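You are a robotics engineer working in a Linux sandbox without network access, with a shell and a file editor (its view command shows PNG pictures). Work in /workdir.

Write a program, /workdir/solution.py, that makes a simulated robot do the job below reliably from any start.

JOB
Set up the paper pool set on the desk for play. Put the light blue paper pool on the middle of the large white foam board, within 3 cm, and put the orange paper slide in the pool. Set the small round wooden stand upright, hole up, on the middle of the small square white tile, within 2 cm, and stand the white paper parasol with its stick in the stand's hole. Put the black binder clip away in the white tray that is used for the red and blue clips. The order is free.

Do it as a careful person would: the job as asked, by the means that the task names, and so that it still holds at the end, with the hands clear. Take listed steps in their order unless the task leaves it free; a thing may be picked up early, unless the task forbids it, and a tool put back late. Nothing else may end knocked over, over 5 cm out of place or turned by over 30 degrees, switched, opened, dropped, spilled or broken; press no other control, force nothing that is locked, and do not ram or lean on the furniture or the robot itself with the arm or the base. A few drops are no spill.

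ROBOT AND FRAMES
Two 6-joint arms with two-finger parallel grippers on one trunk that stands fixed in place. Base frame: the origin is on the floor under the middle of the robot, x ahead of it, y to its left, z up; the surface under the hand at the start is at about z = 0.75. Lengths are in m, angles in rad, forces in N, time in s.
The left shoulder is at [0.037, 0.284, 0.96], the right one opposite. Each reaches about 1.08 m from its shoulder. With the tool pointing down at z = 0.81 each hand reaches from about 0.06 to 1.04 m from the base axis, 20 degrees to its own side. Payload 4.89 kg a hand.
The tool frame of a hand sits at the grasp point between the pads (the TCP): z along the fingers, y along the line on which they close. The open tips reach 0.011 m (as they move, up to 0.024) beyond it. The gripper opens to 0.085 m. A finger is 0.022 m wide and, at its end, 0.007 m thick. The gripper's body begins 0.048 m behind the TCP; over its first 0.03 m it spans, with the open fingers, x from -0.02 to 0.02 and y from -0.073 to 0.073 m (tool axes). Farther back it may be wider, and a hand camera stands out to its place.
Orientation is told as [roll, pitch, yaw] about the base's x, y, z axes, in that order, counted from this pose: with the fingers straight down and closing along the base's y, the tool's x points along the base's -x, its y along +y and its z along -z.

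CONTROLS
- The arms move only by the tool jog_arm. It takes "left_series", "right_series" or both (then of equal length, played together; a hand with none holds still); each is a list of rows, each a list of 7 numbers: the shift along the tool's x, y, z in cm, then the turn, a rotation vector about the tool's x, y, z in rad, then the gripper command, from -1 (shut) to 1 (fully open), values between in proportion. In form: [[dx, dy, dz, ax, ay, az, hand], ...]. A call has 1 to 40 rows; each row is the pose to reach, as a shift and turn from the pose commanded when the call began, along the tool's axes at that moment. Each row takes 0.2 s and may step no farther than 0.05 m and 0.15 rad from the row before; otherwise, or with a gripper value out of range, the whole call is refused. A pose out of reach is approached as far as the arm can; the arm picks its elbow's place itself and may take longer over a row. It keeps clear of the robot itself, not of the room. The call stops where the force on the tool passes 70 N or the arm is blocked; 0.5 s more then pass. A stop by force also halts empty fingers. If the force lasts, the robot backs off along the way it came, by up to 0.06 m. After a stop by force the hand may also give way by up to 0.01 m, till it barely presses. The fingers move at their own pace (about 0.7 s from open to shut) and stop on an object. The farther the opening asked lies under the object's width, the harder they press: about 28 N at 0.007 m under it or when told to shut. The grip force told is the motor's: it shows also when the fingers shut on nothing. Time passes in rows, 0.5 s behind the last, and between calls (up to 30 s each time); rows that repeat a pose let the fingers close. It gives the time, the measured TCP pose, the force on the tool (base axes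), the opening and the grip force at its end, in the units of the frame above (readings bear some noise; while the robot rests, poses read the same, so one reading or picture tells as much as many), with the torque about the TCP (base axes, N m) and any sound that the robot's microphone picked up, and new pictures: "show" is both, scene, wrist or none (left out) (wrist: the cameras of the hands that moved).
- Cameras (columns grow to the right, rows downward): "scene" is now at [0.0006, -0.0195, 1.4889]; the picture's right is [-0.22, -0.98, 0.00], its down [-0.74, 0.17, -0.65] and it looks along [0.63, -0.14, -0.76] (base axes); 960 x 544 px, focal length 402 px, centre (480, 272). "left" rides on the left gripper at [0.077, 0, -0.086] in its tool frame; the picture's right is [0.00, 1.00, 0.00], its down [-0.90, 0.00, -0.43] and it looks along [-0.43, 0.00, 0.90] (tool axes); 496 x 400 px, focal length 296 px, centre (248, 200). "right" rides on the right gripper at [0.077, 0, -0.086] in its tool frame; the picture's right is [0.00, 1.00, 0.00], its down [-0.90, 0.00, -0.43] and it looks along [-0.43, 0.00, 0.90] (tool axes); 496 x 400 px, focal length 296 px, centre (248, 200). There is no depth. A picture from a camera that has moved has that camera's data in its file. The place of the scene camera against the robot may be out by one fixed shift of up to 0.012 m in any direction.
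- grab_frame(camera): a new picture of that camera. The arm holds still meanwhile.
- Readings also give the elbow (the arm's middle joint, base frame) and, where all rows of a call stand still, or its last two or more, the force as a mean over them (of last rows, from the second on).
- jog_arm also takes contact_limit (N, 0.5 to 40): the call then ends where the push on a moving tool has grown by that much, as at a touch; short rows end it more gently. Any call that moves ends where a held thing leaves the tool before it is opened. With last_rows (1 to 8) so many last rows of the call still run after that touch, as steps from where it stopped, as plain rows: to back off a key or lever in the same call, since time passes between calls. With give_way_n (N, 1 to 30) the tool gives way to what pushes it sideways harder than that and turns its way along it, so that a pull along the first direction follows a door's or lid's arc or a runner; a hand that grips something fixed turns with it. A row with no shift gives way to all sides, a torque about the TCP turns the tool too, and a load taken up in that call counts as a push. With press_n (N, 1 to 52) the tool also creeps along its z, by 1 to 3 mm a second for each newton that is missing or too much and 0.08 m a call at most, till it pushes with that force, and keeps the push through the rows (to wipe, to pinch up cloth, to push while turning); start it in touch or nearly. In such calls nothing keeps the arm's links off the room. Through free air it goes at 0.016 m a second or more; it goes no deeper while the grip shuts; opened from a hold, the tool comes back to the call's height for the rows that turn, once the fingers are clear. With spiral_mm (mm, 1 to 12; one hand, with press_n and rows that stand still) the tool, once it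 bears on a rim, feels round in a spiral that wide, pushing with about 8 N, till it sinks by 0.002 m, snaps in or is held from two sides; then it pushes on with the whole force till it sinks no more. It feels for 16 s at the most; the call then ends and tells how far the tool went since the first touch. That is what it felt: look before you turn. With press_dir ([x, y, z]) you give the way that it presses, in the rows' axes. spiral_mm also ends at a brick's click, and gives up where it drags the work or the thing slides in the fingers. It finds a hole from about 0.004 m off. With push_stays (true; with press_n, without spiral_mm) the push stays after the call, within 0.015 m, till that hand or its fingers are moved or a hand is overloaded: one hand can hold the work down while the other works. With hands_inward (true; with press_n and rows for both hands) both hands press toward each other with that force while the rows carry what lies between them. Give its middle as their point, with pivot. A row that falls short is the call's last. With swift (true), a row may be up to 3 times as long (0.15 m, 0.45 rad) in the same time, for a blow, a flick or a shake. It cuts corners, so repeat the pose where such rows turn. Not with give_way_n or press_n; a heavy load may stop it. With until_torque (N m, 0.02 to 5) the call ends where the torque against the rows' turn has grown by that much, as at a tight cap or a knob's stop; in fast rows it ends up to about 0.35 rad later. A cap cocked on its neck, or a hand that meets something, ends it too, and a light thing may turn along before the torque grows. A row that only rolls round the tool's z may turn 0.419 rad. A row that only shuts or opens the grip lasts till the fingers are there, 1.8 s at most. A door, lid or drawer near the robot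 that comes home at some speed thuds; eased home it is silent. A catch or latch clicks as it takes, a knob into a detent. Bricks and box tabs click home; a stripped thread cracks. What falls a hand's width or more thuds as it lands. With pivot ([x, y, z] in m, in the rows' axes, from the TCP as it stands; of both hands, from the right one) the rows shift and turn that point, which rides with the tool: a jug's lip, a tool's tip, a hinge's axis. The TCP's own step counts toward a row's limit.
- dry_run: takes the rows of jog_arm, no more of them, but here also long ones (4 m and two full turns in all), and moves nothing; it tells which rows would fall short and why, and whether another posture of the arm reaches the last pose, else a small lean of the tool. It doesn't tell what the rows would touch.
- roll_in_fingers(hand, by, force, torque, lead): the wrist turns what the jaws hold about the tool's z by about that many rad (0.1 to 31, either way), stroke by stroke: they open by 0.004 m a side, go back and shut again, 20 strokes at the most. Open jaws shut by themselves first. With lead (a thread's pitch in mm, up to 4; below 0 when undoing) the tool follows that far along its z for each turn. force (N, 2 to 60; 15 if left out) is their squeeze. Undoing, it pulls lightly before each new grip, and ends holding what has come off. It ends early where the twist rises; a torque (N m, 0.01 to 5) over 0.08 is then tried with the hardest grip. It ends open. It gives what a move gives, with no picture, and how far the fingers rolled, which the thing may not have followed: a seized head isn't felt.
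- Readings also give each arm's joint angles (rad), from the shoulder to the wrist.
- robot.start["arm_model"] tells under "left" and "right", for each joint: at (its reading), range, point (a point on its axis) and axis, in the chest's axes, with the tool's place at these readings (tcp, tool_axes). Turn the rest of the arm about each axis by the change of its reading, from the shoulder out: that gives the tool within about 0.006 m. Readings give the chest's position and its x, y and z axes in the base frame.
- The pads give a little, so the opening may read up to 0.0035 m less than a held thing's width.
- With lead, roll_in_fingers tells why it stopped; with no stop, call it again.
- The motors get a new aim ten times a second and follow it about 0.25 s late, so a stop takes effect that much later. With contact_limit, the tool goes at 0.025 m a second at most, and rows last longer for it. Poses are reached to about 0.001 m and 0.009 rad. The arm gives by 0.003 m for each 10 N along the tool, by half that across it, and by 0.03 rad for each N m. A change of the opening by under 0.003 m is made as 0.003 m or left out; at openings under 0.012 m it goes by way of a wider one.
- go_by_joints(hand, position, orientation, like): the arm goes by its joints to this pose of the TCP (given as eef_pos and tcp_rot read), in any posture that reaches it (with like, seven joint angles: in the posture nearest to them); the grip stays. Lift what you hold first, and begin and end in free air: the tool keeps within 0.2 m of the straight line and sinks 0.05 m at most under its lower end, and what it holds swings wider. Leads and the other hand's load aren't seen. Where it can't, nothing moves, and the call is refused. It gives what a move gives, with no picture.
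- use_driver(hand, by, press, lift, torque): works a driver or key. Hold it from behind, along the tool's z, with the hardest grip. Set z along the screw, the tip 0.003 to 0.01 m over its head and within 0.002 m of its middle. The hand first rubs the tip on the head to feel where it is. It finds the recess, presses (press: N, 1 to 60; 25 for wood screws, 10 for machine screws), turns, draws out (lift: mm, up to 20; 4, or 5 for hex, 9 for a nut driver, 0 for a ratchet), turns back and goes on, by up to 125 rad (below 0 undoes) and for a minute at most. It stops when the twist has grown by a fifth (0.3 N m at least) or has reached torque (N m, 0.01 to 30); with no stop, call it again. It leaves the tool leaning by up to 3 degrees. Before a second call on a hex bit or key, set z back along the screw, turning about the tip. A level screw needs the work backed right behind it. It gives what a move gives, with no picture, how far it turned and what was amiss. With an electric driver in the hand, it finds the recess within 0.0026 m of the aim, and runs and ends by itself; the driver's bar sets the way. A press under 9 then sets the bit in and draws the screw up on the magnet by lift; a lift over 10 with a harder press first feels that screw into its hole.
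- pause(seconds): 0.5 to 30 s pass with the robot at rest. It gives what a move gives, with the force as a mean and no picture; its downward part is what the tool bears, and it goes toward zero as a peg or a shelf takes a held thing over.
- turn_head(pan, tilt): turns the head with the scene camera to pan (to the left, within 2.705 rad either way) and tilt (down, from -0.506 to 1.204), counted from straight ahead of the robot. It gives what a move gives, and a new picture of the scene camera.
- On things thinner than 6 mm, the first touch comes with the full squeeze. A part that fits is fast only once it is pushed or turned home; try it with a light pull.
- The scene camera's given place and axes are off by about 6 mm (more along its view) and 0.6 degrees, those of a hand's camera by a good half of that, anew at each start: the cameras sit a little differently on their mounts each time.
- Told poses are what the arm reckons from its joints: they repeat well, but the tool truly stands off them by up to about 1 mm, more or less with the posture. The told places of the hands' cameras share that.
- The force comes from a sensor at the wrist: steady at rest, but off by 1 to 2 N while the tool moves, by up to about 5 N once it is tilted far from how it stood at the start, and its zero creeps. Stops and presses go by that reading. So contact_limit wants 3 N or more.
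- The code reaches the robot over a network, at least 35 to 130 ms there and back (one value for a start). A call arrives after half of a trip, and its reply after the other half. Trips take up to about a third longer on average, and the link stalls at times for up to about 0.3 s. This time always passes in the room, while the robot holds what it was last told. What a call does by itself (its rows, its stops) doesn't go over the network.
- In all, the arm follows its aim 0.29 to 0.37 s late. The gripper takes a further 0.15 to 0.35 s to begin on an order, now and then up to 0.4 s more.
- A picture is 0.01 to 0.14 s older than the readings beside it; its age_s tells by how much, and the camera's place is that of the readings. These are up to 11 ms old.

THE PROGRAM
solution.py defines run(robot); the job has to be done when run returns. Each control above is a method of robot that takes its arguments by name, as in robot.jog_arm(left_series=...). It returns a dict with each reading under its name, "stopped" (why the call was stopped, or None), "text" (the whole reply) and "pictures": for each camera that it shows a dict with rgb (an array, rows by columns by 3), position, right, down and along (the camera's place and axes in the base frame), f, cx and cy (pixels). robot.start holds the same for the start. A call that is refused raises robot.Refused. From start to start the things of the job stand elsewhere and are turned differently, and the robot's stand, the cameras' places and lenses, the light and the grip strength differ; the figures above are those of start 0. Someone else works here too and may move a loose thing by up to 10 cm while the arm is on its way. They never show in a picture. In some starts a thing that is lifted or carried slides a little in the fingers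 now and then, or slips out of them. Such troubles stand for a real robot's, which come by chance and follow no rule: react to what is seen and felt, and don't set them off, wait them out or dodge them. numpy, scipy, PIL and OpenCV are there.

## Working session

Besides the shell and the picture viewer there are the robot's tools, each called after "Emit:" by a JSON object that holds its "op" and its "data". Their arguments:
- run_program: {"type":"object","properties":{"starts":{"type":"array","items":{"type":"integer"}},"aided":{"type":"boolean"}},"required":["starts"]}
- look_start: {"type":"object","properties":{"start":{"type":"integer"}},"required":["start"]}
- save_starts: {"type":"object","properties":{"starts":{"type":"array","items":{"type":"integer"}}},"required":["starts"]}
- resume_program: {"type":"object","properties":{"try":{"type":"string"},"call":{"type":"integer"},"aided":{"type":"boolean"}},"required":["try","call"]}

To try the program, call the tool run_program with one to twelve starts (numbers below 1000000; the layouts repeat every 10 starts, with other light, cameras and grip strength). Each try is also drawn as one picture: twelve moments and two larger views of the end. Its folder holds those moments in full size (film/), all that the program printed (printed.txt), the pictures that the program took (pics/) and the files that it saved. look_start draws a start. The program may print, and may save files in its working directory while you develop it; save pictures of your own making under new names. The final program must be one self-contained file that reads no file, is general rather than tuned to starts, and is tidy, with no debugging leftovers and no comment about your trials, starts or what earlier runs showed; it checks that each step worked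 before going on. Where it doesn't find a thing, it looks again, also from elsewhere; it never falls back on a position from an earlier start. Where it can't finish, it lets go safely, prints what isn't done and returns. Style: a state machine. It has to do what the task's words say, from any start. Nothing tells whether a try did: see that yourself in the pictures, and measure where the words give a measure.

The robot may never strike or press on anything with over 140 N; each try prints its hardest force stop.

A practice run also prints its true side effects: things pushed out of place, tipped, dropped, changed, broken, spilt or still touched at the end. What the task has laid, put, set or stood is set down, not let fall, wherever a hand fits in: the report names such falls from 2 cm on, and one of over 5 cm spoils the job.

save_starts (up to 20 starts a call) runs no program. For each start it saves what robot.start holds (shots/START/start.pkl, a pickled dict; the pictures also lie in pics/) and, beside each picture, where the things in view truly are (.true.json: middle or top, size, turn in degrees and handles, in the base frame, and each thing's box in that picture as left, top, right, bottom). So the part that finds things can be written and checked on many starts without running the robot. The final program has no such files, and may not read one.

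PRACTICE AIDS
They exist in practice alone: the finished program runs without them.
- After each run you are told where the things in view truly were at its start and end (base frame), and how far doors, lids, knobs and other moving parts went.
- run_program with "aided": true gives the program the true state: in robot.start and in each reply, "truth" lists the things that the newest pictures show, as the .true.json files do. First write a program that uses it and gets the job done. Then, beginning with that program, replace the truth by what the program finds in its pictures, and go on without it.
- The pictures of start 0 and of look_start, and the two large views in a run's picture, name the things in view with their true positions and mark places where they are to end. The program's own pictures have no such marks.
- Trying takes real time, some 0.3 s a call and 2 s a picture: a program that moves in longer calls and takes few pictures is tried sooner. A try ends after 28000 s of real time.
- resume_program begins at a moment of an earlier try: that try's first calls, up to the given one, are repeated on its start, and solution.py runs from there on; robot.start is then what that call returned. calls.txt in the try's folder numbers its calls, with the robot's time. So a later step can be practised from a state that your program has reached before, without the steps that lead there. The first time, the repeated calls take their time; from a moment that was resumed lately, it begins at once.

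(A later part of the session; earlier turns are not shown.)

View /workdir/view/a.png

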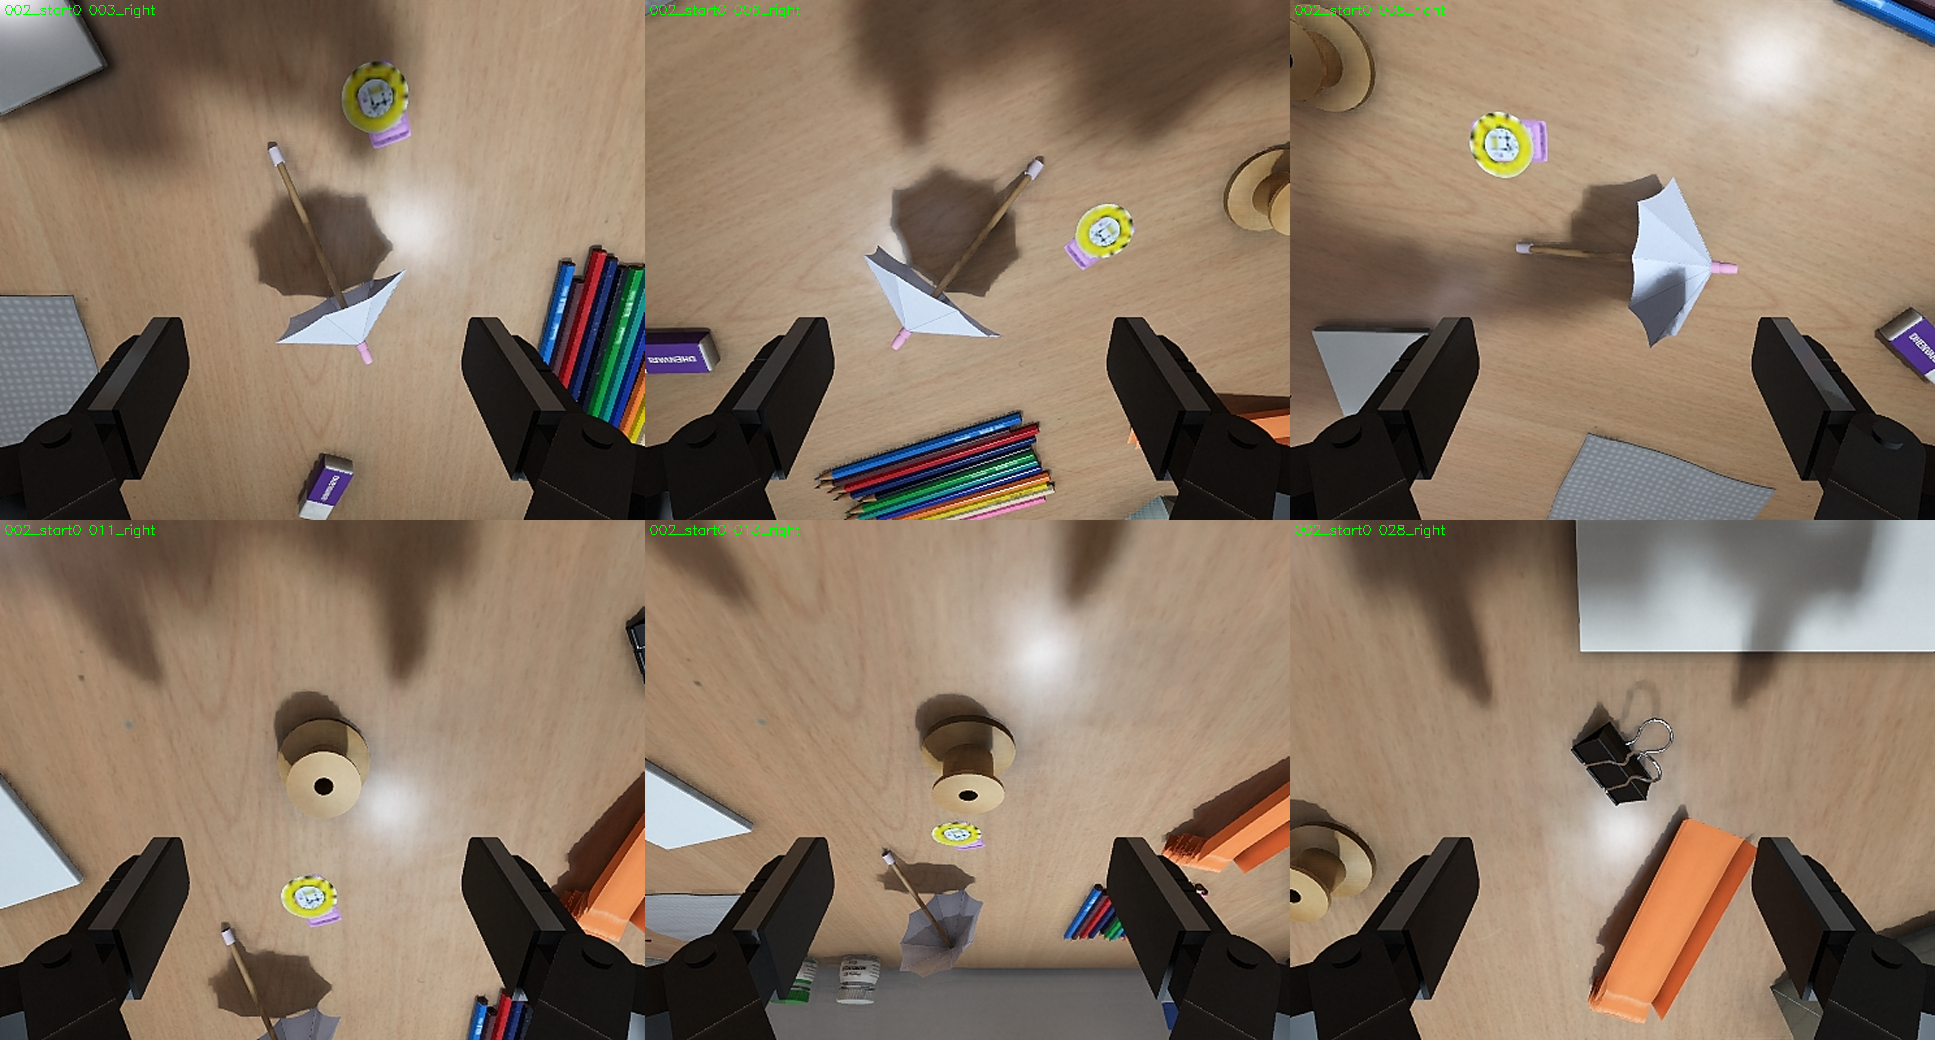

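View /workdir/view/b.png

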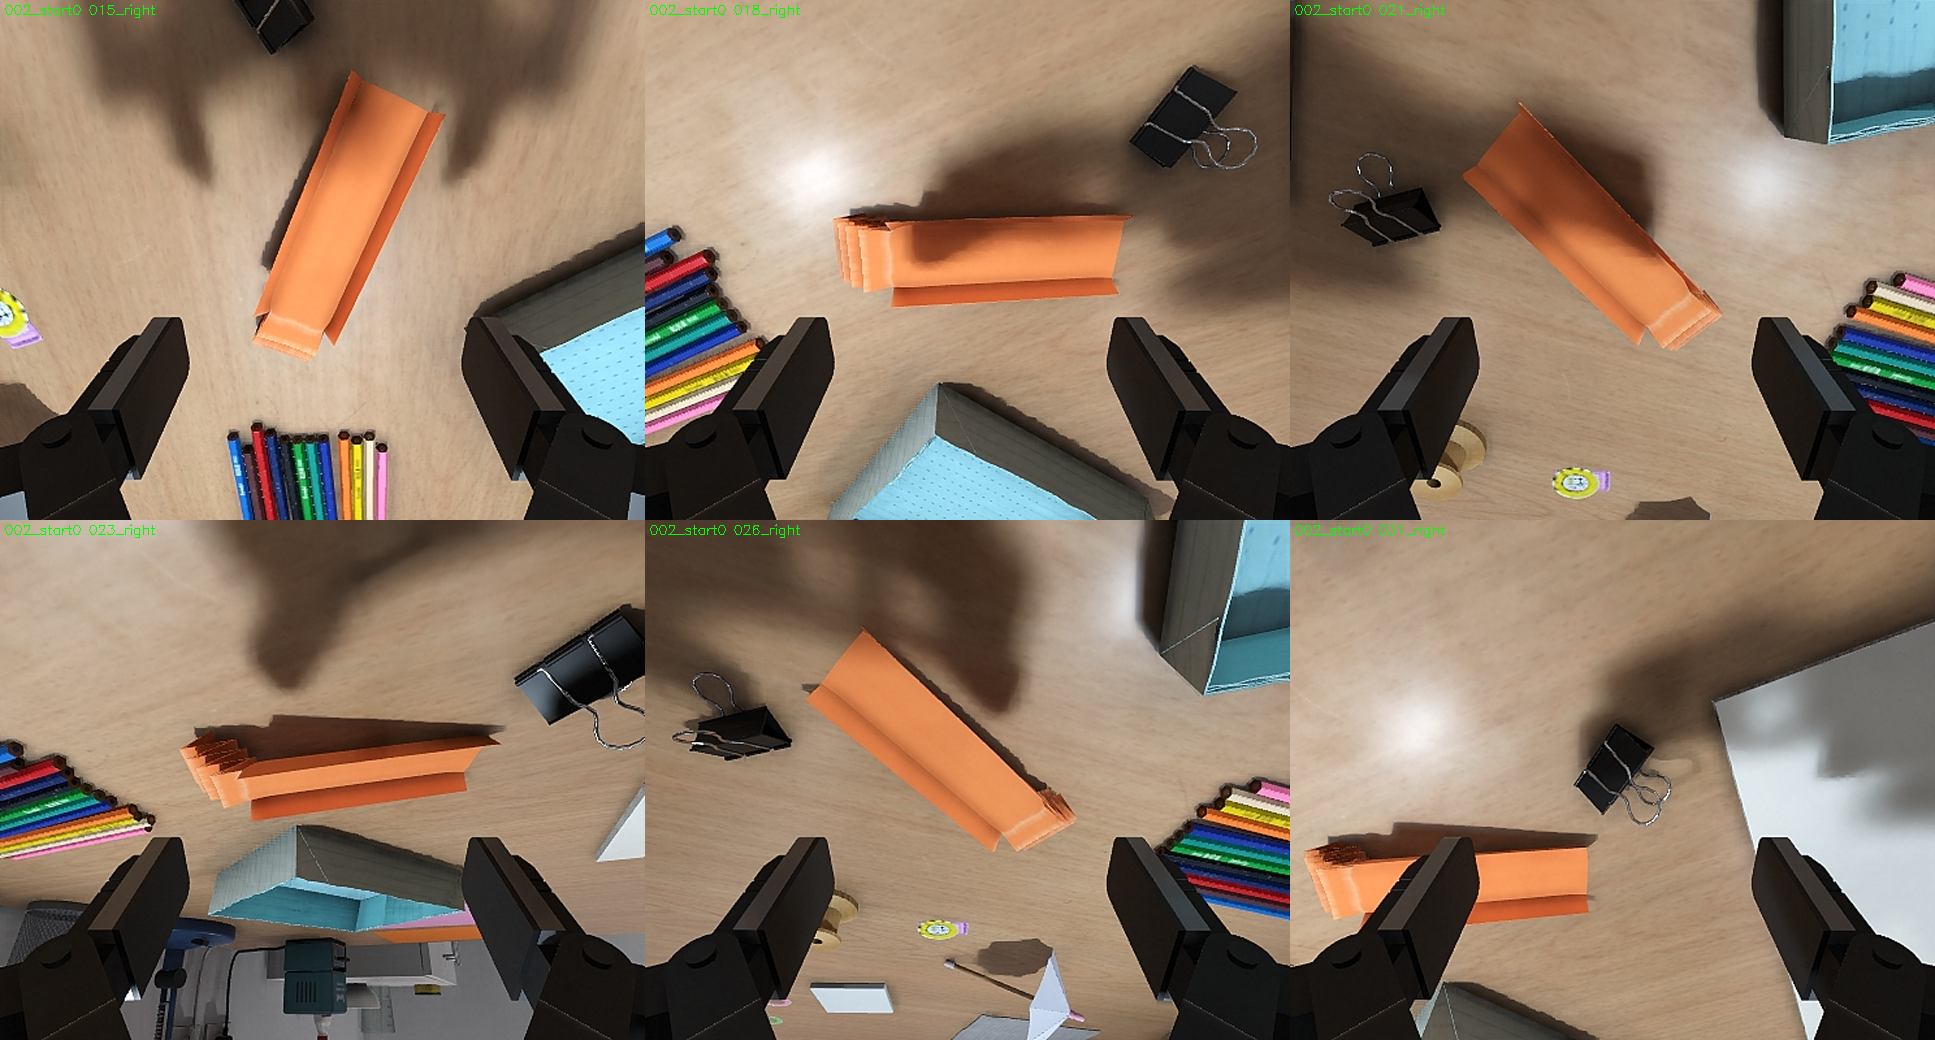

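View /workdir/view/c.png

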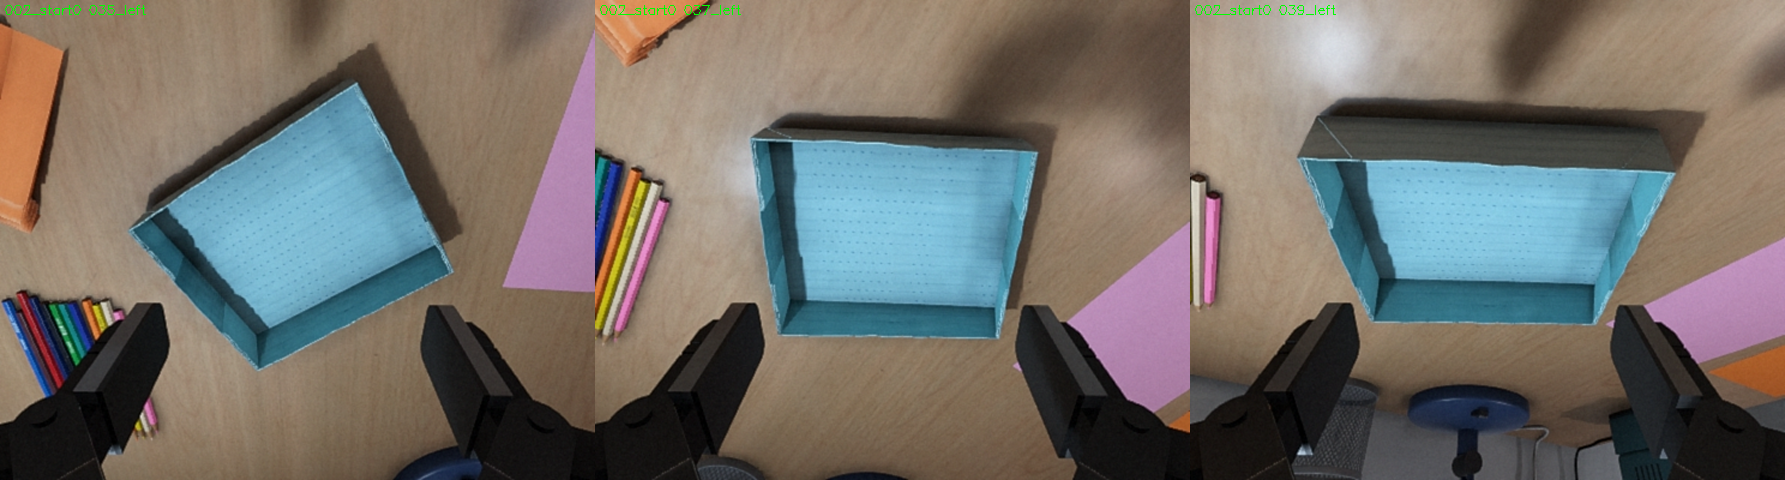

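```bash
cd /workdir; cat > dev/geo.py <<'E'
import json, numpy as np, cv2
def load(path):
    c=json.load(open(path+'.json')); c={k:np.array(v) if isinstance(v,list) else v for k,v in c.items()}
    c['rgb']=cv2.imread(path+'.png')[:,:,::-1].copy(); return c
def ray(c,u,v):
    d=c['along']+c['right']*(u-c['cx'])/c['f']+c['down']*(v-c['cy'])/c['f']; return d/np.linalg.norm(d)
def tri(obs):
    A=np.zeros((3,3));b=np.zeros(3)
    for c,u,v in obs:
        d=ray(c,u,v);M=np.eye(3)-np.outer(d,d);A+=M;b+=M@c['position']
    p=np.linalg.solve(A,b)
    return p,[round(1000*np.linalg.norm(np.cross(p-c['position'],ray(c,u,v))),1) for c,u,v in obs]
E
cat > dev/t1.py <<'E'
import sys; sys.path.insert(0,'dev')
from geo import *
np.set_printoptions(precision=4,suppress=True)
L=lambda n:load('runs/002_start0/pics/%s'%n)
def T(name,*o):
    p,e=tri([(L(n),(u%645)/1.3,(v%520)/1.3) for n,u,v in o]); print(name,p,e); return p
f=T('foot',('003_right',272,145),('006_right',1039,159),('008_right',1516,247))
t=T('top',('003_right',368,362),('006_right',896,346),('008_right',1737,269))
a=T('apex',('003_right',361,343),('006_right',907,330),('008_right',1712,267))
print(np.linalg.norm(t-f),np.linalg.norm(a-f),(t-f)/np.linalg.norm(t-f))
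T('hole',('011_right',323,786),('013_right',968,795),('028_right',1294,897))
T('railR low',('015_right',352,71),('018_right',1131,215),('023_right',499,742),('021_right',1465,176),('026_right',808,696))
T('railL low',('015_right',445,114),('018_right',1118,293),('023_right',467,790),('021_right',1521,103),('026_right',864,628))
T('railL high',('015_right',333,345),('018_right',893,306),('023_right',253,820))
T('railR high',('015_right',254,316),('021_right',1641,346),('026_right',997,850),('023_right',241,775))
T('bedL low',('015_right',430,111),('018_right',1113,277),('023_right',464,772))
T('bedL high',('015_right',324,333),('018_right',892,288),('023_right',251,800))
T('bedR low',('015_right',362,81),('021_right',1480,168),('026_right',820,685))
T('bedR high',('015_right',272,311),('021_right',1645,329),('026_right',1000,833))
import pickle
S=lambda s:pickle.load(open(f'shots/{s}/start.pkl','rb'))['pictures']['scene']
print('lamp',tri([(S(6),331,26),(S(7),552,8),(S(10),271,22),(S(11),281,30)]))
print('lamp elbow',tri([(S(6),179,114),(S(7),414,66),(S(10),116,108),(S(11),124,121),(S(2),195,51),(S(4),413,47)]))
# desk shifts: express in layout 0's frame
def sh(s,d):
    c=dict(S(s)); c['position']=c['position']-np.array(d); return c
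o={6:(0,-.05,0),7:(.05,-.1,0),10:(0,0,0),11:(0,-.1,0),2:(0,0,0),4:(.05,-.05,0)}
print('lamp',tri([(sh(s,o[s]),u,v) for s,u,v in [(6,331,26),(7,552,8),(10,271,22),(11,281,30)]]))
print('lamp elbow',tri([(sh(s,o[s]),u,v) for s,u,v in [(6,179,114),(7,414,66),(10,116,108),(11,124,121),(2,195,51),(4,413,47)]]))
im=L('003_right')['rgb'][95:290,180:330,::-1]; im2=L('008_right')['rgb'][110:305,160:360,::-1]; im3=cv2.imread('shots/4/pics/000_scene.png')[130:325,650:830]
cv2.imwrite('view/a.png',cv2.resize(np.hstack([im,im2,im3]),None,fx=3.4,fy=3.4,interpolation=cv2.INTER_CUBIC))
E
python3 dev/t1.py
```

```text
foot [ 0.8119 -0.1532  0.7414] [np.float64(0.9), np.float64(1.0), np.float64(1.0)]
top [ 0.9111 -0.1031  0.7906] [np.float64(0.2), np.float64(1.8), np.float64(1.7)]
apex [ 0.9027 -0.1073  0.7865] [np.float64(0.6), np.float64(1.0), np.float64(1.2)]
0.12153474582296145 0.11124875486678867 [0.8162 0.4126 0.4045]
hole [ 0.7085 -0.0943  0.7747] [np.float64(0.3), np.float64(1.1), np.float64(1.3)]
railR low [0.6826 0.0725 0.7507] [np.float64(1.2), np.float64(1.2), np.float64(1.4), np.float64(1.7), np.float64(0.9)]
railL low [0.6976 0.109  0.7526] [np.float64(1.2), np.float64(1.7), np.float64(1.3), np.float64(1.7), np.float64(1.9)]
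railL high [0.7927 0.066  0.7723] [np.float64(0.7), np.float64(1.0), np.float64(0.6)]
railR high [0.7806 0.032  0.7703] [np.float64(1.5), np.float64(1.7), np.float64(1.8), np.float64(2.3)]
bedL low [0.6959 0.1045 0.7451] [np.float64(1.0), np.float64(1.5), np.float64(0.7)]
bedL high [0.7924 0.0618 0.7638] [np.float64(0.7), np.float64(1.2), np.float64(0.8)]
bedR low [0.6865 0.0767 0.7456] [np.float64(1.7), np.float64(1.7), np.float64(0.7)]
bedR high [0.7813 0.0381 0.7648] [np.float64(1.3), np.float64(1.0), np.float64(0.3)]
lamp (array([ 0.315 , -0.0171,  1.4598]), [np.float64(4.6), np.float64(14.9), np.float64(10.9), np.float64(22.0)])
lamp elbow (array([0.2694, 0.0841, 1.429 ]), [np.float64(10.3), np.float64(5.6), np.float64(3.5), np.float64(26.0), np.float64(15.4), np.float64(22.3)])
lamp (array([1.1008, 0.0601, 1.3588]), [np.float64(8.4), np.float64(5.0), np.float64(11.2), np.float64(12.4)])
lamp elbow (array([1.0454, 0.4313, 1.2209]), [np.float64(8.3), np.float64(5.0), np.float64(4.3), np.float64(12.3), np.float64(23.4), np.float64(19.1)])
```

View /workdir/view/a.png

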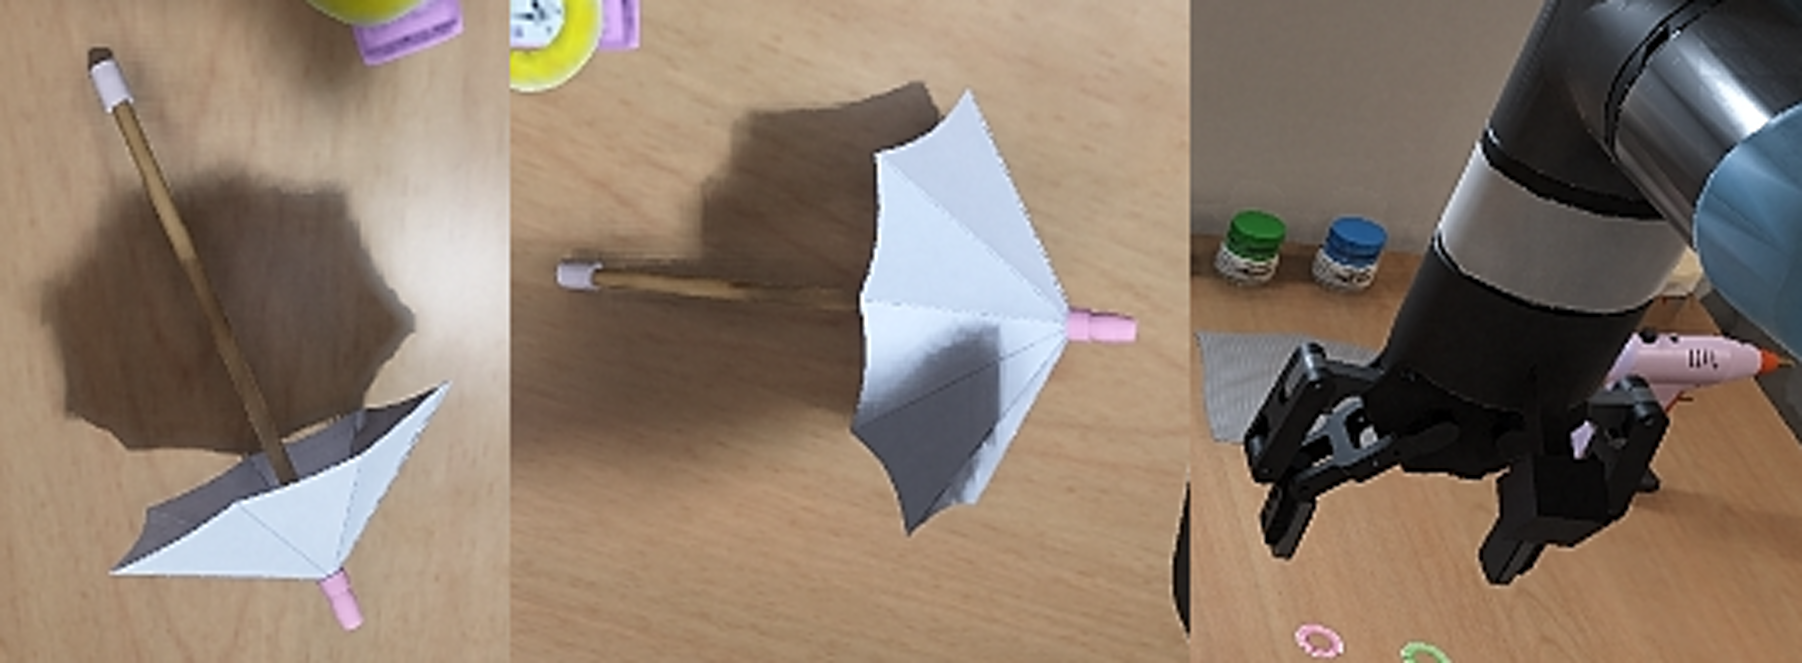

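```bash
cd /workdir; mkdir -p parts; cat > parts/10_geometry.py <<'E'
# ---------------------------------------------------------------- geometry

UP = np.array([0.0, 0.0, 1.0])
TOOL_DOWN = np.diag([-1.0, 1.0, -1.0])


def unit(v):
    return np.asarray(v, float) / np.linalg.norm(v)


def level(heading):
    """The horizontal unit vector with this heading."""
    return np.array([np.cos(heading), np.sin(heading), 0.0])


def heading_of(v):
    return float(np.arctan2(v[1], v[0]))


def wrap(angle, period=2 * np.pi):
    return (angle + period / 2) % period - period / 2


def turn(axis, angle):
    return Rotation.from_rotvec(unit(axis) * angle).as_matrix()


def at_height(p, z):
    return np.array([p[0], p[1], z])


def apart(a, b):
    """The horizontal distance between two points."""
    return float(np.hypot(a[0] - b[0], a[1] - b[1]))


def tool(yaw, lean=0.0, towards=0.0):
    """Tool axes: fingers down at this yaw, then leaned to point towards a heading."""
    return turn(level(towards - np.pi / 2), lean) @ turn(UP, yaw) @ TOOL_DOWN


def tip_reach(gap):
    """How far the finger tips reach beyond the TCP at this opening."""
    return 0.024 - 0.057 + np.sqrt(0.057 ** 2 - (gap / 2 - 0.005) ** 2)


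E
cat > parts/20_arm.py <<'E'
# ---------------------------------------------------------------- arms

class Trouble(Exception):
    """A step did not go as planned; the state machine decides what comes next."""


class Arm:
    """One arm: its readings, its reach and its moves in the base frame."""

    FULL_GAP = 0.085
    CAMERA = np.array([0.077, 0.0, -0.086])
    SIGHT = unit([-0.431, 0.0, 0.902])

    def __init__(self, robot, side):
        self.robot, self.side = robot, side
        self.read(robot.start)
        self.jaws_aim = self.gap
        model = robot.start["arm_model"][side]
        points = np.array(model["point"]) + robot.start["chest position"]
        across = np.array(model["axis"][1])
        flat = points - np.outer(points @ across, across)
        tcp = np.array(model["tcp"]) + robot.start["chest position"]
        self.shoulder = points[0]
        self.offset = (points[6] - points[0]) @ across
        self.span = np.linalg.norm(flat[3] - flat[1]) + np.linalg.norm(flat[4] - flat[3])
        self.wrist_link = np.linalg.norm(points[6, :2] - points[5, :2])
        self.hand_length = points[5, 2] - tcp[2]
        self.twist_limit = model["range"][6][1] - 0.06

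    def read(self, reply):
        self.p = np.array(reply[self.side + "_eef_pos"])
        angles = reply[self.side + "_tcp_rot"]
        self.R = Rotation.from_euler("xyz", angles).as_matrix() @ TOOL_DOWN
        self.gap = reply[self.side + "_finger_gap"]
        return reply

    def posture(self, p, R):
        """The arm plane's heading, the three wrist angles and the two wrist points."""
        outer = p - self.hand_length * R[:, 2]
        radius = max(apart(outer, self.shoulder), 0.15)
        heading = heading_of(outer - self.shoulder) - np.arcsin(self.offset / radius)
        across = level(heading + np.pi / 2)
        link = unit(np.cross(R[:, 2], across))
        angles = np.array([heading,
                           np.arctan2(link[2], link @ level(heading)),
                           np.arcsin(R[:, 2] @ across),
                           np.arctan2(-R[:, 1] @ link, -R[:, 0] @ link)])
        return angles, outer, outer - self.wrist_link * link - self.offset * across

    @staticmethod
    def axes_of(angles):
        heading, pitch, swing, twist = angles
        return (Rotation.from_euler("ZYX", [heading, -pitch, swing]).as_matrix()
                @ turn(UP, twist) @ TOOL_DOWN)

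    def reaches(self, p, R):
        angles, outer, inner = self.posture(p, R)
        return (0.3 < np.linalg.norm(inner - self.shoulder) < self.span - 0.008
                and abs(angles[2]) < 1.3 and abs(angles[3]) < self.twist_limit
                and min(outer[2], inner[2]) > DESK + 0.1 and outer[0] > 0.22)

    def play(self, poses, **options):
        """Send poses as rows; returns why the arm stopped early, or None."""
        grip = float(np.clip(2 * self.jaws_aim / self.FULL_GAP - 1, -1, 1))
        while poses:
            rows = []
            for p, R in poses[:40]:
                spin = Rotation.from_matrix(self.R.T @ R).as_rotvec()
                if rows and np.linalg.norm(spin) > 2.0:
                    break
                rows.append([*(100 * self.R.T @ (p - self.p)).tolist(), *spin.tolist(), grip])
            poses = poses[len(rows):]
            reply = self.read(self.robot.jog_arm(**{self.side + "_series": rows}, **options))
            if reply["stopped"]:
                return reply["stopped"]
        return None

    def path(self, p, R, step):
        """A straight, eased path on which the wrist stays within its range."""
        first, last = self.posture(self.p, self.R)[0], self.posture(p, R)[0]
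        rows = max(np.linalg.norm(p - self.p) / step, np.abs(last - first).sum() / (3.5 * step))
        rows = int(np.ceil(rows)) + 2
        pace = np.minimum(1.0, np.minimum(np.arange(rows) + 1, rows - np.arange(rows)) / 2.5)
        shares = np.append(np.cumsum(pace) / pace.sum(), 1.0)
        return [(self.p + s * (p - self.p), self.axes_of(first + s * (last - first))) for s in shares]

    def move(self, p, R=None, step=0.035):
        """Move through free air."""
        R = self.R if R is None else R
        stopped = self.play(self.path(p, R, step))
        if stopped or np.linalg.norm(self.p - p) > 0.015:
            raise Trouble(f"{self.side} arm did not arrive: {stopped or 'out of reach'}")

    def settle(self, p, R=None):
        """Move, then take out what is left of the error."""
        R = self.R if R is None else R
        self.move(p, R, step=0.02)
        if np.linalg.norm(self.p - p) > 0.0005:
            self.move(p, R)

    def feel(self, p, limit=4.0, step=0.005):
        """Move slowly until p or a touch; returns the distance that was left."""
        rows = max(1, int(np.ceil(np.linalg.norm(p - self.p) / step)))
        poses = [(self.p + (p - self.p) * (k + 1) / rows, self.R) for k in range(rows)]
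        self.play(poses, contact_limit=limit)
        return float(np.linalg.norm(p - self.p))

    def jaws(self, gap):
        self.jaws_aim = gap
        self.play([(self.p, self.R)])
        self.play([(self.p, self.R)] * 2)

    def view_pose(self, target, distance, R):
        """The TCP place from which the camera has the target in its middle."""
        return target - R @ (distance * self.SIGHT + self.CAMERA)


E
cat > dev/head.py <<'E'
import numpy as np, cv2, pickle, time
from scipy.spatial.transform import Rotation
DESK=0.75
E
cat > dev/spy.py <<'E'
def truth(r, name):
    return [t for t in r['truth'] if t['name'] == name]
def spy_calls(robot):
    class W:
        def __init__(s): s.start=robot.start; s.Refused=robot.Refused; s.last=robot.start
        def __getattr__(s,n):
            f=getattr(robot,n)
            def g(**k):
                r=f(**k)
                if n=='jog_arm':
                    h='left' if 'left_series' in k else 'right'
                    print('  jog',h,len(k[h+'_series']),r['clock'],r[h+'_eef_pos'],r[h+'_tcp_rot'],'gap',r[h+'_finger_gap'],r[h+'_grip_force'],'F',r[h+'_ft_force'],r['stopped'] or '', [l for l in r['text'].split('\n') if 'sound' in l.lower() or 'short' in l or 'heard' in l] or '')
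                s.last=r
                return r
            return g
    return W()
def watch(arm,target,dist,head,lean):
    R=tool(head,lean,head); arm.move(arm.view_pose(np.array(target),dist,R),R)
def snap(robot,cam,*names):
    r=robot.grab_frame(camera=cam)
    for n in names: print('   T',truth(r,n))
    return r
E
cat > dev/t2.py <<'E'
import pickle
class Rb: start=pickle.load(open('shots/0/start.pkl','rb'))
np.set_printoptions(precision=4,suppress=True)
for s in ('left','right'):
    A=Arm(Rb,s); print(A.shoulder,A.offset,A.span,A.wrist_link,A.hand_length,A.twist_limit)
    print(A.posture(A.p,A.R))
    for k in range(3):
        R=Rotation.from_rotvec(np.random.randn(3)*.5).as_matrix()@TOOL_DOWN
        print(np.abs(A.axes_of(A.posture(A.p,R)[0])-R).max())
print(A.posture(np.array([0.8601,-0.1311,0.8594]),tool(1.197))); print(tool(0,0.3,0))
E
cat dev/head.py parts/10* parts/20* dev/t2.py > /tmp/t.py; python3 /tmp/t.py
```

```text
[0.06   0.42   0.9601] -0.13398148 0.817119260817929 0.10003784283959753 0.2419 2.99433
(array([-0.1704,  0.    ,  0.    ,  0.1704]), array([0.5218, 0.2046, 1.3122]), array([0.4459, 0.3536, 1.3122]))
2.220446049250313e-16
4.440892098500626e-16
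2.220446049250313e-16
[ 0.06   -0.42    0.9601] 0.13400649 0.8170804416962938 0.09993022565770579 0.24209999999999998 2.99433
(array([ 0.0513,  0.    ,  0.    , -0.0513]), array([ 0.6481, -0.2556,  1.3103]), array([ 0.5552, -0.3946,  1.3103]))
4.440892098500626e-16
2.220446049250313e-16
1.249000902703301e-16
(array([0.1883, 0.    , 0.    , 1.0087]), array([ 0.8601, -0.1311,  1.1015]), array([ 0.787 , -0.2814,  1.1015]))
[[-0.9553 -0.      0.2955]
 [ 0.      1.      0.    ]
 [-0.2955  0.     -0.9553]]
```

```bash
cd /workdir; cat > dev/t1.py <<'E'
import sys; sys.path.insert(0,'dev')
from geo import *
np.set_printoptions(precision=4,suppress=True)
L=lambda n:load('runs/002_start0/pics/%s'%n)
def on(c,u,v,z):
    d=ray(c,u,v); return c['position']+d*(z-c['position'][2])/d[2]
a=np.radians(122); M=np.array([[np.cos(a),np.sin(a)],[-np.sin(a),np.cos(a)]])
for n,pts,z in [('037_left',[(752,139),(1037,152),(999,338),(779,336)],0.783),('035_left',[(130,230),(357,83),(453,272),(258,369)],0.783),('039_left',[(1298,158),(1674,172),(1598,324),(1373,322)],0.783),('037_left',[(791,300),(996,307),(768,127)],0.751),('039_left',[(1320,116),(1659,128),(1378,281),(1595,285)],0.751)]:
    print(n,z,[M@(on(L(n),(u%595)/1.2,v/1.2,z)[:2]-[0.817,0.244]) for u,v in pts])
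E
python3 dev/t1.py
cat > dev/exp.py <<'E'
def run(robot):
    robot=spy_calls(robot)
    L=Arm(robot,'left'); A=Arm(robot,'right'); st=robot.start
    po=truth(st,'paper pool')[0]; c=np.array(po['centre']); yaw=np.radians(po['yaw'])
    bd=np.array([t for t in truth(st,'foam base board') if 'top' in t][0]['top'])
    n=level(yaw+np.pi/2); n*= -np.sign(n[0])
    g=at_height(c+0.066*n,DESK+0.016+0.024)
    R=tool(heading_of(n)+np.pi/2)
    print('POOL',L.posture(g,R)[0])
    L.jaws_aim=0.03
    L.move(g+0.06*UP,R); snap(robot,'left')
    print(L.feel(g)); L.jaws(0); snap(robot,'left','paper pool')
    L.move(g+0.045*UP,step=0.02); snap(robot,'left','paper pool')
    T=turn(UP,wrap(np.pi/2-yaw,np.pi))
    p=at_height(bd+T@(g-c),g[2]+0.005)
    L.move(p+0.04*UP,T@R,step=0.02); snap(robot,'left','paper pool')
    print(L.feel(p)); L.jaws(0.03); L.move(p+0.08*UP); snap(robot,'left','paper pool')
    L.jaws_aim=0.085
    # slide
    low=np.array([0.6930,0.0905,0.7505]); u=level(heading_of([0.1065,-0.046]))
    slope=np.radians(10.3); e=np.cos(slope)*u+np.sin(slope)*UP; nb=np.cos(slope)*UP-np.sin(slope)*u
    s=-np.cross(UP,u)   # right rail
    root=low+0.072*e+0.0132*s
    fl=np.radians(28)
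    z=-(np.cos(fl)*nb+np.sin(fl)*s); x=-e; R=np.column_stack([x,np.cross(z,x),z])
    g=root-z*(0.024+0.001)
    watch(L,root,0.24,heading_of(u)+0.0,0.35)
    L.move(L.p+np.array([-0.03,0.08,0.0]))
    A.jaws_aim=0.02
    print('SLIDE',A.reaches(g,R))
    A.move(g+0.06*UP,R); snap(robot,'right'); A.settle(g-0.025*z)
    print(A.feel(g)); snap(robot,'right','paper slide'); snap(robot,'left'); A.jaws(0); snap(robot,'right','paper slide');snap(robot,'left')
    A.move(g+0.05*UP,step=0.015); snap(robot,'right','paper slide');snap(robot,'left')
    L.move(np.array([0.45,0.52,1.02]),tool(0))
    T=turn(UP,wrap(np.pi/2-heading_of(u),2*np.pi)); c=low+0.059*u
    p=at_height(bd+T@(g-c),g[2]+0.007)
    print(A.reaches(p,T@R))
    A.move(p+0.043*UP,T@R,step=0.02); snap(robot,'right','paper slide')
    print(A.feel(p)); snap(robot,'right','paper slide'); A.jaws(0.018); snap(robot,'right','paper slide'); A.move(A.p-0.02*A.R[:,2]); A.move(A.p+0.08*UP); snap(robot,'right','paper slide')
E
cat dev/head.py parts/10* parts/20* dev/spy.py dev/exp.py > solution.py
```

```text
037_left 0.783 [array([-0.0834,  0.0685]), array([0.0818, 0.068 ]), array([ 0.0833, -0.0706]), array([-0.0817, -0.0755])]
035_left 0.783 [array([-0.0832,  0.0689]), array([0.0812, 0.0683]), array([ 0.0815, -0.0707]), array([-0.0818, -0.0734])]
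039_left 0.783 [array([-0.0857,  0.0687]), array([0.0817, 0.0683]), array([ 0.086 , -0.0728]), array([-0.0821, -0.0773])]
037_left 0.751 [array([-0.0802, -0.0655]), array([ 0.0886, -0.0655]), array([-0.0841,  0.0707])]
039_left 0.751 [array([-0.0856,  0.0707]), array([0.0839, 0.0714]), array([-0.0836, -0.0701]), array([ 0.0889, -0.068 ])]
```

Emit:
{"op": "run_program", "data": {"starts": [0], "aided": true}}

```text
start 0: the program ran to its end; ended at 67 s after 43 calls; force stops 0; side effects: none; picture: runs/003_start0/film.png
truly, at the start (base frame, m): binder clip middle [0.661, 0.042, 0.758], turned 125.0 degrees; clip tray middle [0.477, -0.334, 0.761], turned -154.0 degrees; paper pool middle [0.817, 0.244, 0.767], turned 122.0 degrees; foam base board top [0.53, 0.15, 0.755], turned -90.0 degrees; paper slide middle [0.756, 0.063, 0.761], its own corners [[0.7, 0.108, 0.758], [0.685, 0.073, 0.758], [0.794, 0.032, 0.75], [0.805, 0.057, 0.75]], 75% lying open; wooden parasol stand middle [0.711, -0.094, 0.763], turned 110.0 degrees; drip tile middle [0.759, -0.267, 0.753], turned -70.0 degrees; paper parasol middle [0.862, -0.126, 0.774], turned -75.0 degrees; parasol stand hole top [0.711, -0.094, 0.754], turned 110.0 degrees; foam base board middle [0.53, 0.15, 0.752], turned -90.0 degrees; paper swim ring middle [0.685, -0.315, 0.75], its own corners [[0.674, -0.304, 0.75], [0.674, -0.326, 0.75], [0.696, -0.326, 0.75], [0.696, -0.304, 0.75]], 100% lying open; red binder clip upper wire middle [0.521, -0.314, 0.77], turned to -0.0 degrees (shut 0.0, open 160.0); red binder clip jaw middle [0.528, -0.308, 0.762], turned to -0.0 degrees (shut 0.0, open 38.0); binder clip middle [0.526, -0.309, 0.762], turned -140.0 degrees; paper swim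 ring middle [0.68, -0.385, 0.75], its own corners [[0.669, -0.374, 0.75], [0.669, -0.396, 0.75], [0.691, -0.396, 0.75], [0.691, -0.375, 0.75]], 100% lying open; black binder clip upper wire middle [0.657, 0.047, 0.766], turned to -0.0 degrees (shut 0.0, open 160.0)
truly, at the end (base frame, m): binder clip middle [0.661, 0.042, 0.758], turned 125.0 degrees; paper pool middle [0.535, 0.15, 0.772], turned 90.0 degrees; foam base board top [0.53, 0.15, 0.755], turned -90.0 degrees; paper slide middle [0.529, 0.159, 0.767], its own corners [[0.51, 0.09, 0.764], [0.548, 0.09, 0.764], [0.543, 0.206, 0.756], [0.515, 0.206, 0.756]], 68% lying open; wooden parasol stand middle [0.711, -0.094, 0.763], turned 110.0 degrees; drip tile middle [0.759, -0.267, 0.753], turned -70.0 degrees; paper parasol middle [0.862, -0.126, 0.774], turned -75.0 degrees; parasol stand hole top [0.711, -0.094, 0.754], turned 110.0 degrees; foam base board middle [0.53, 0.15, 0.752], turned -90.0 degrees; black binder clip upper wire middle [0.657, 0.047, 0.766], turned to -0.0 degrees (shut 0.0, open 160.0); black binder clip lower wire middle [0.654, 0.052, 0.751], turned to -0.0 degrees (shut 0.0, open 160.0); black binder clip jaw middle [0.662, 0.04, 0.758], turned to -0.0 degrees (shut 0.0, open 38.0); paper swim ring middle [0.793, -0.102, 0.75], its own corners [[0.782, -0.091, 0.75], [0.782, -0.113, 0.75], [0.804, -0.113, 0.75], [0.804, -0.091, 0.75]], 100% lying open; craft paper sheet middle [0.762, 0.485, 0.75], its own corners [[0.661, 0.564, 0.75], [0.653, 0.416, 0.75], [0.863, 0.405, 0.75], [0.871, 0.553, 0.75]], 100% lying open; coloured pencil middle [0.961, 0.101, 0.753], turned 3.0 degrees; coloured pencil middle [0.962, 0.093, 0.753], turned 3.0 degrees
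truly, parts that move: red binder clip upper wire turns from 0 (shut) to 160 (open) degrees: -0 at the start, -0 to -0 on the way, -0 at the end; red binder clip jaw turns from 0 (shut) to 38 (open) degrees: -0 at the start, -0 to -0 on the way, -0 at the end; black binder clip upper wire turns from 0 (shut) to 160 (open) degrees: -0 at the start, -0 to -0 on the way, -0 at the end; black binder clip jaw turns from 0 (shut) to 38 (open) degrees: -0 at the start, -0 to -0 on the way, -0 at the end; black binder clip lower wire turns from 0 (shut) to 160 (open) degrees: -0 at the start, -0 to -0 on the way, -0 at the end
 7 43.3 [0.7447, 0.042, 0.835] [0.49, -0.178, -0.41] gap 0.0011 28.0 F [0.6, 0.2, -0.9]  
   T [{'name': 'paper slide', 'centre': [0.756, 0.065, 0.81], 'corners': [[0.81, 0.054, 0.803], [0.702, 0.11, 0.803], [0.686, 0.076, 0.809], [0.798, 0.029, 0.807]], 'top_z': 0.828, 'own_corners': [[0.702, 0.11, 0.803], [0.686, 0.076, 0.809], [0.792, 0.031, 0.801], [0.804, 0.056, 0.797]], 'lies_open': 0.73}]
  jog left 16 47.4 [0.4507, 0.5195, 1.0193] [-0.003, -0.005, -0.002] gap 0.0851 0.1 F [0.0, -0.6, -0.3]  
True
  jog right 40 56.1 [0.5811, 0.141, 0.8353] [0.426, -0.115, 1.326] gap 0.0011 28.1 F [-0.9, -0.5, 0.4]  
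  jog right 8 58.5 [0.5545, 0.1583, 0.8355] [0.487, -0.181, 1.578] gap 0.0011 28.0 F [-1.0, -0.4, 0.1]  
   T [{'name': 'paper slide', 'centre': [0.529, 0.159, 0.81], 'corners': [[0.547, 0.09, 0.809], [0.545, 0.212, 0.807], [0.517, 0.213, 0.803], [0.509, 0.091, 0.803]], 'top_z': 0.828, 'own_corners': [[0.509, 0.091, 0.803], [0.547, 0.09, 0.809], [0.545, 0.205, 0.801], [0.517, 0.206, 0.797]], 'lies_open': 0.69}]
  jog right 9 61.1 [0.5552, 0.1574, 0.7917] [0.487, -0.181, 1.576] gap 0.0011 26.8 F [-1.1, -0.5, 0.1]  
0.0006824096893596894
   T [{'name': 'paper slide', 'centre': [0.53, 0.158, 0.767], 'corners': [[0.549, 0.089, 0.765], [0.544, 0.212, 0.764], [0.517, 0.212, 0.763], [0.511, 0.089, 0.764]], 'top_z': 0.784, 'own_corners': [[0.511, 0.089, 0.764], [0.549, 0.089, 0.765], [0.545, 0.206, 0.758], [0.517, 0.205, 0.756]], 'lies_open': 0.7}]
  jog right 1 62.6 [0.5557, 0.1578, 0.7914] [0.487, -0.181, 1.576] gap 0.0184 0.0 F [-1.1, -0.4, -0.1]  
  jog right 2 63.8 [0.5557, 0.1578, 0.7914] [0.487, -0.181, 1.576] gap 0.0184 0.0 F [-1.2, -0.3, 0.2]  
   T [{'name': 'paper slide', 'centre': [0.529, 0.159, 0.767], 'corners': [[0.548, 0.09, 0.764], [0.543, 0.212, 0.763], [0.515, 0.213, 0.763], [0.51, 0.09, 0.764]], 'top_z': 0.782, 'own_corners': [[0.51, 0.09, 0.764], [0.548, 0.09, 0.764], [0.543, 0.206, 0.756], [0.515, 0.206, 0.756]], 'lies_open': 0.68}]
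  jog right 4 65.4 [0.5644, 0.1544, 0.8093] [0.487, -0.181, 1.576] gap 0.0184 0.0 F [-1.2, -0.1, -0.4]  
  jog right 6 67.3 [0.5644, 0.1545, 0.8892] [0.485, -0.181, 1.576] gap 0.0184 0.0 F [-1.5, 0.1, -0.1]  
   T [{'name': 'paper slide', 'centre': [0.529, 0.159, 0.767], 'corners': [[0.548, 0.09, 0.764], [0.543, 0.212, 0.763], [0.515, 0.213, 0.763], [0.51, 0.09, 0.764]], 'top_z': 0.782, 'own_corners': [[0.51, 0.09, 0.764], [0.548, 0.09, 0.764], [0.543, 0.206, 0.756], [0.515, 0.206, 0.756]], 'lies_open': 0.68}]
```

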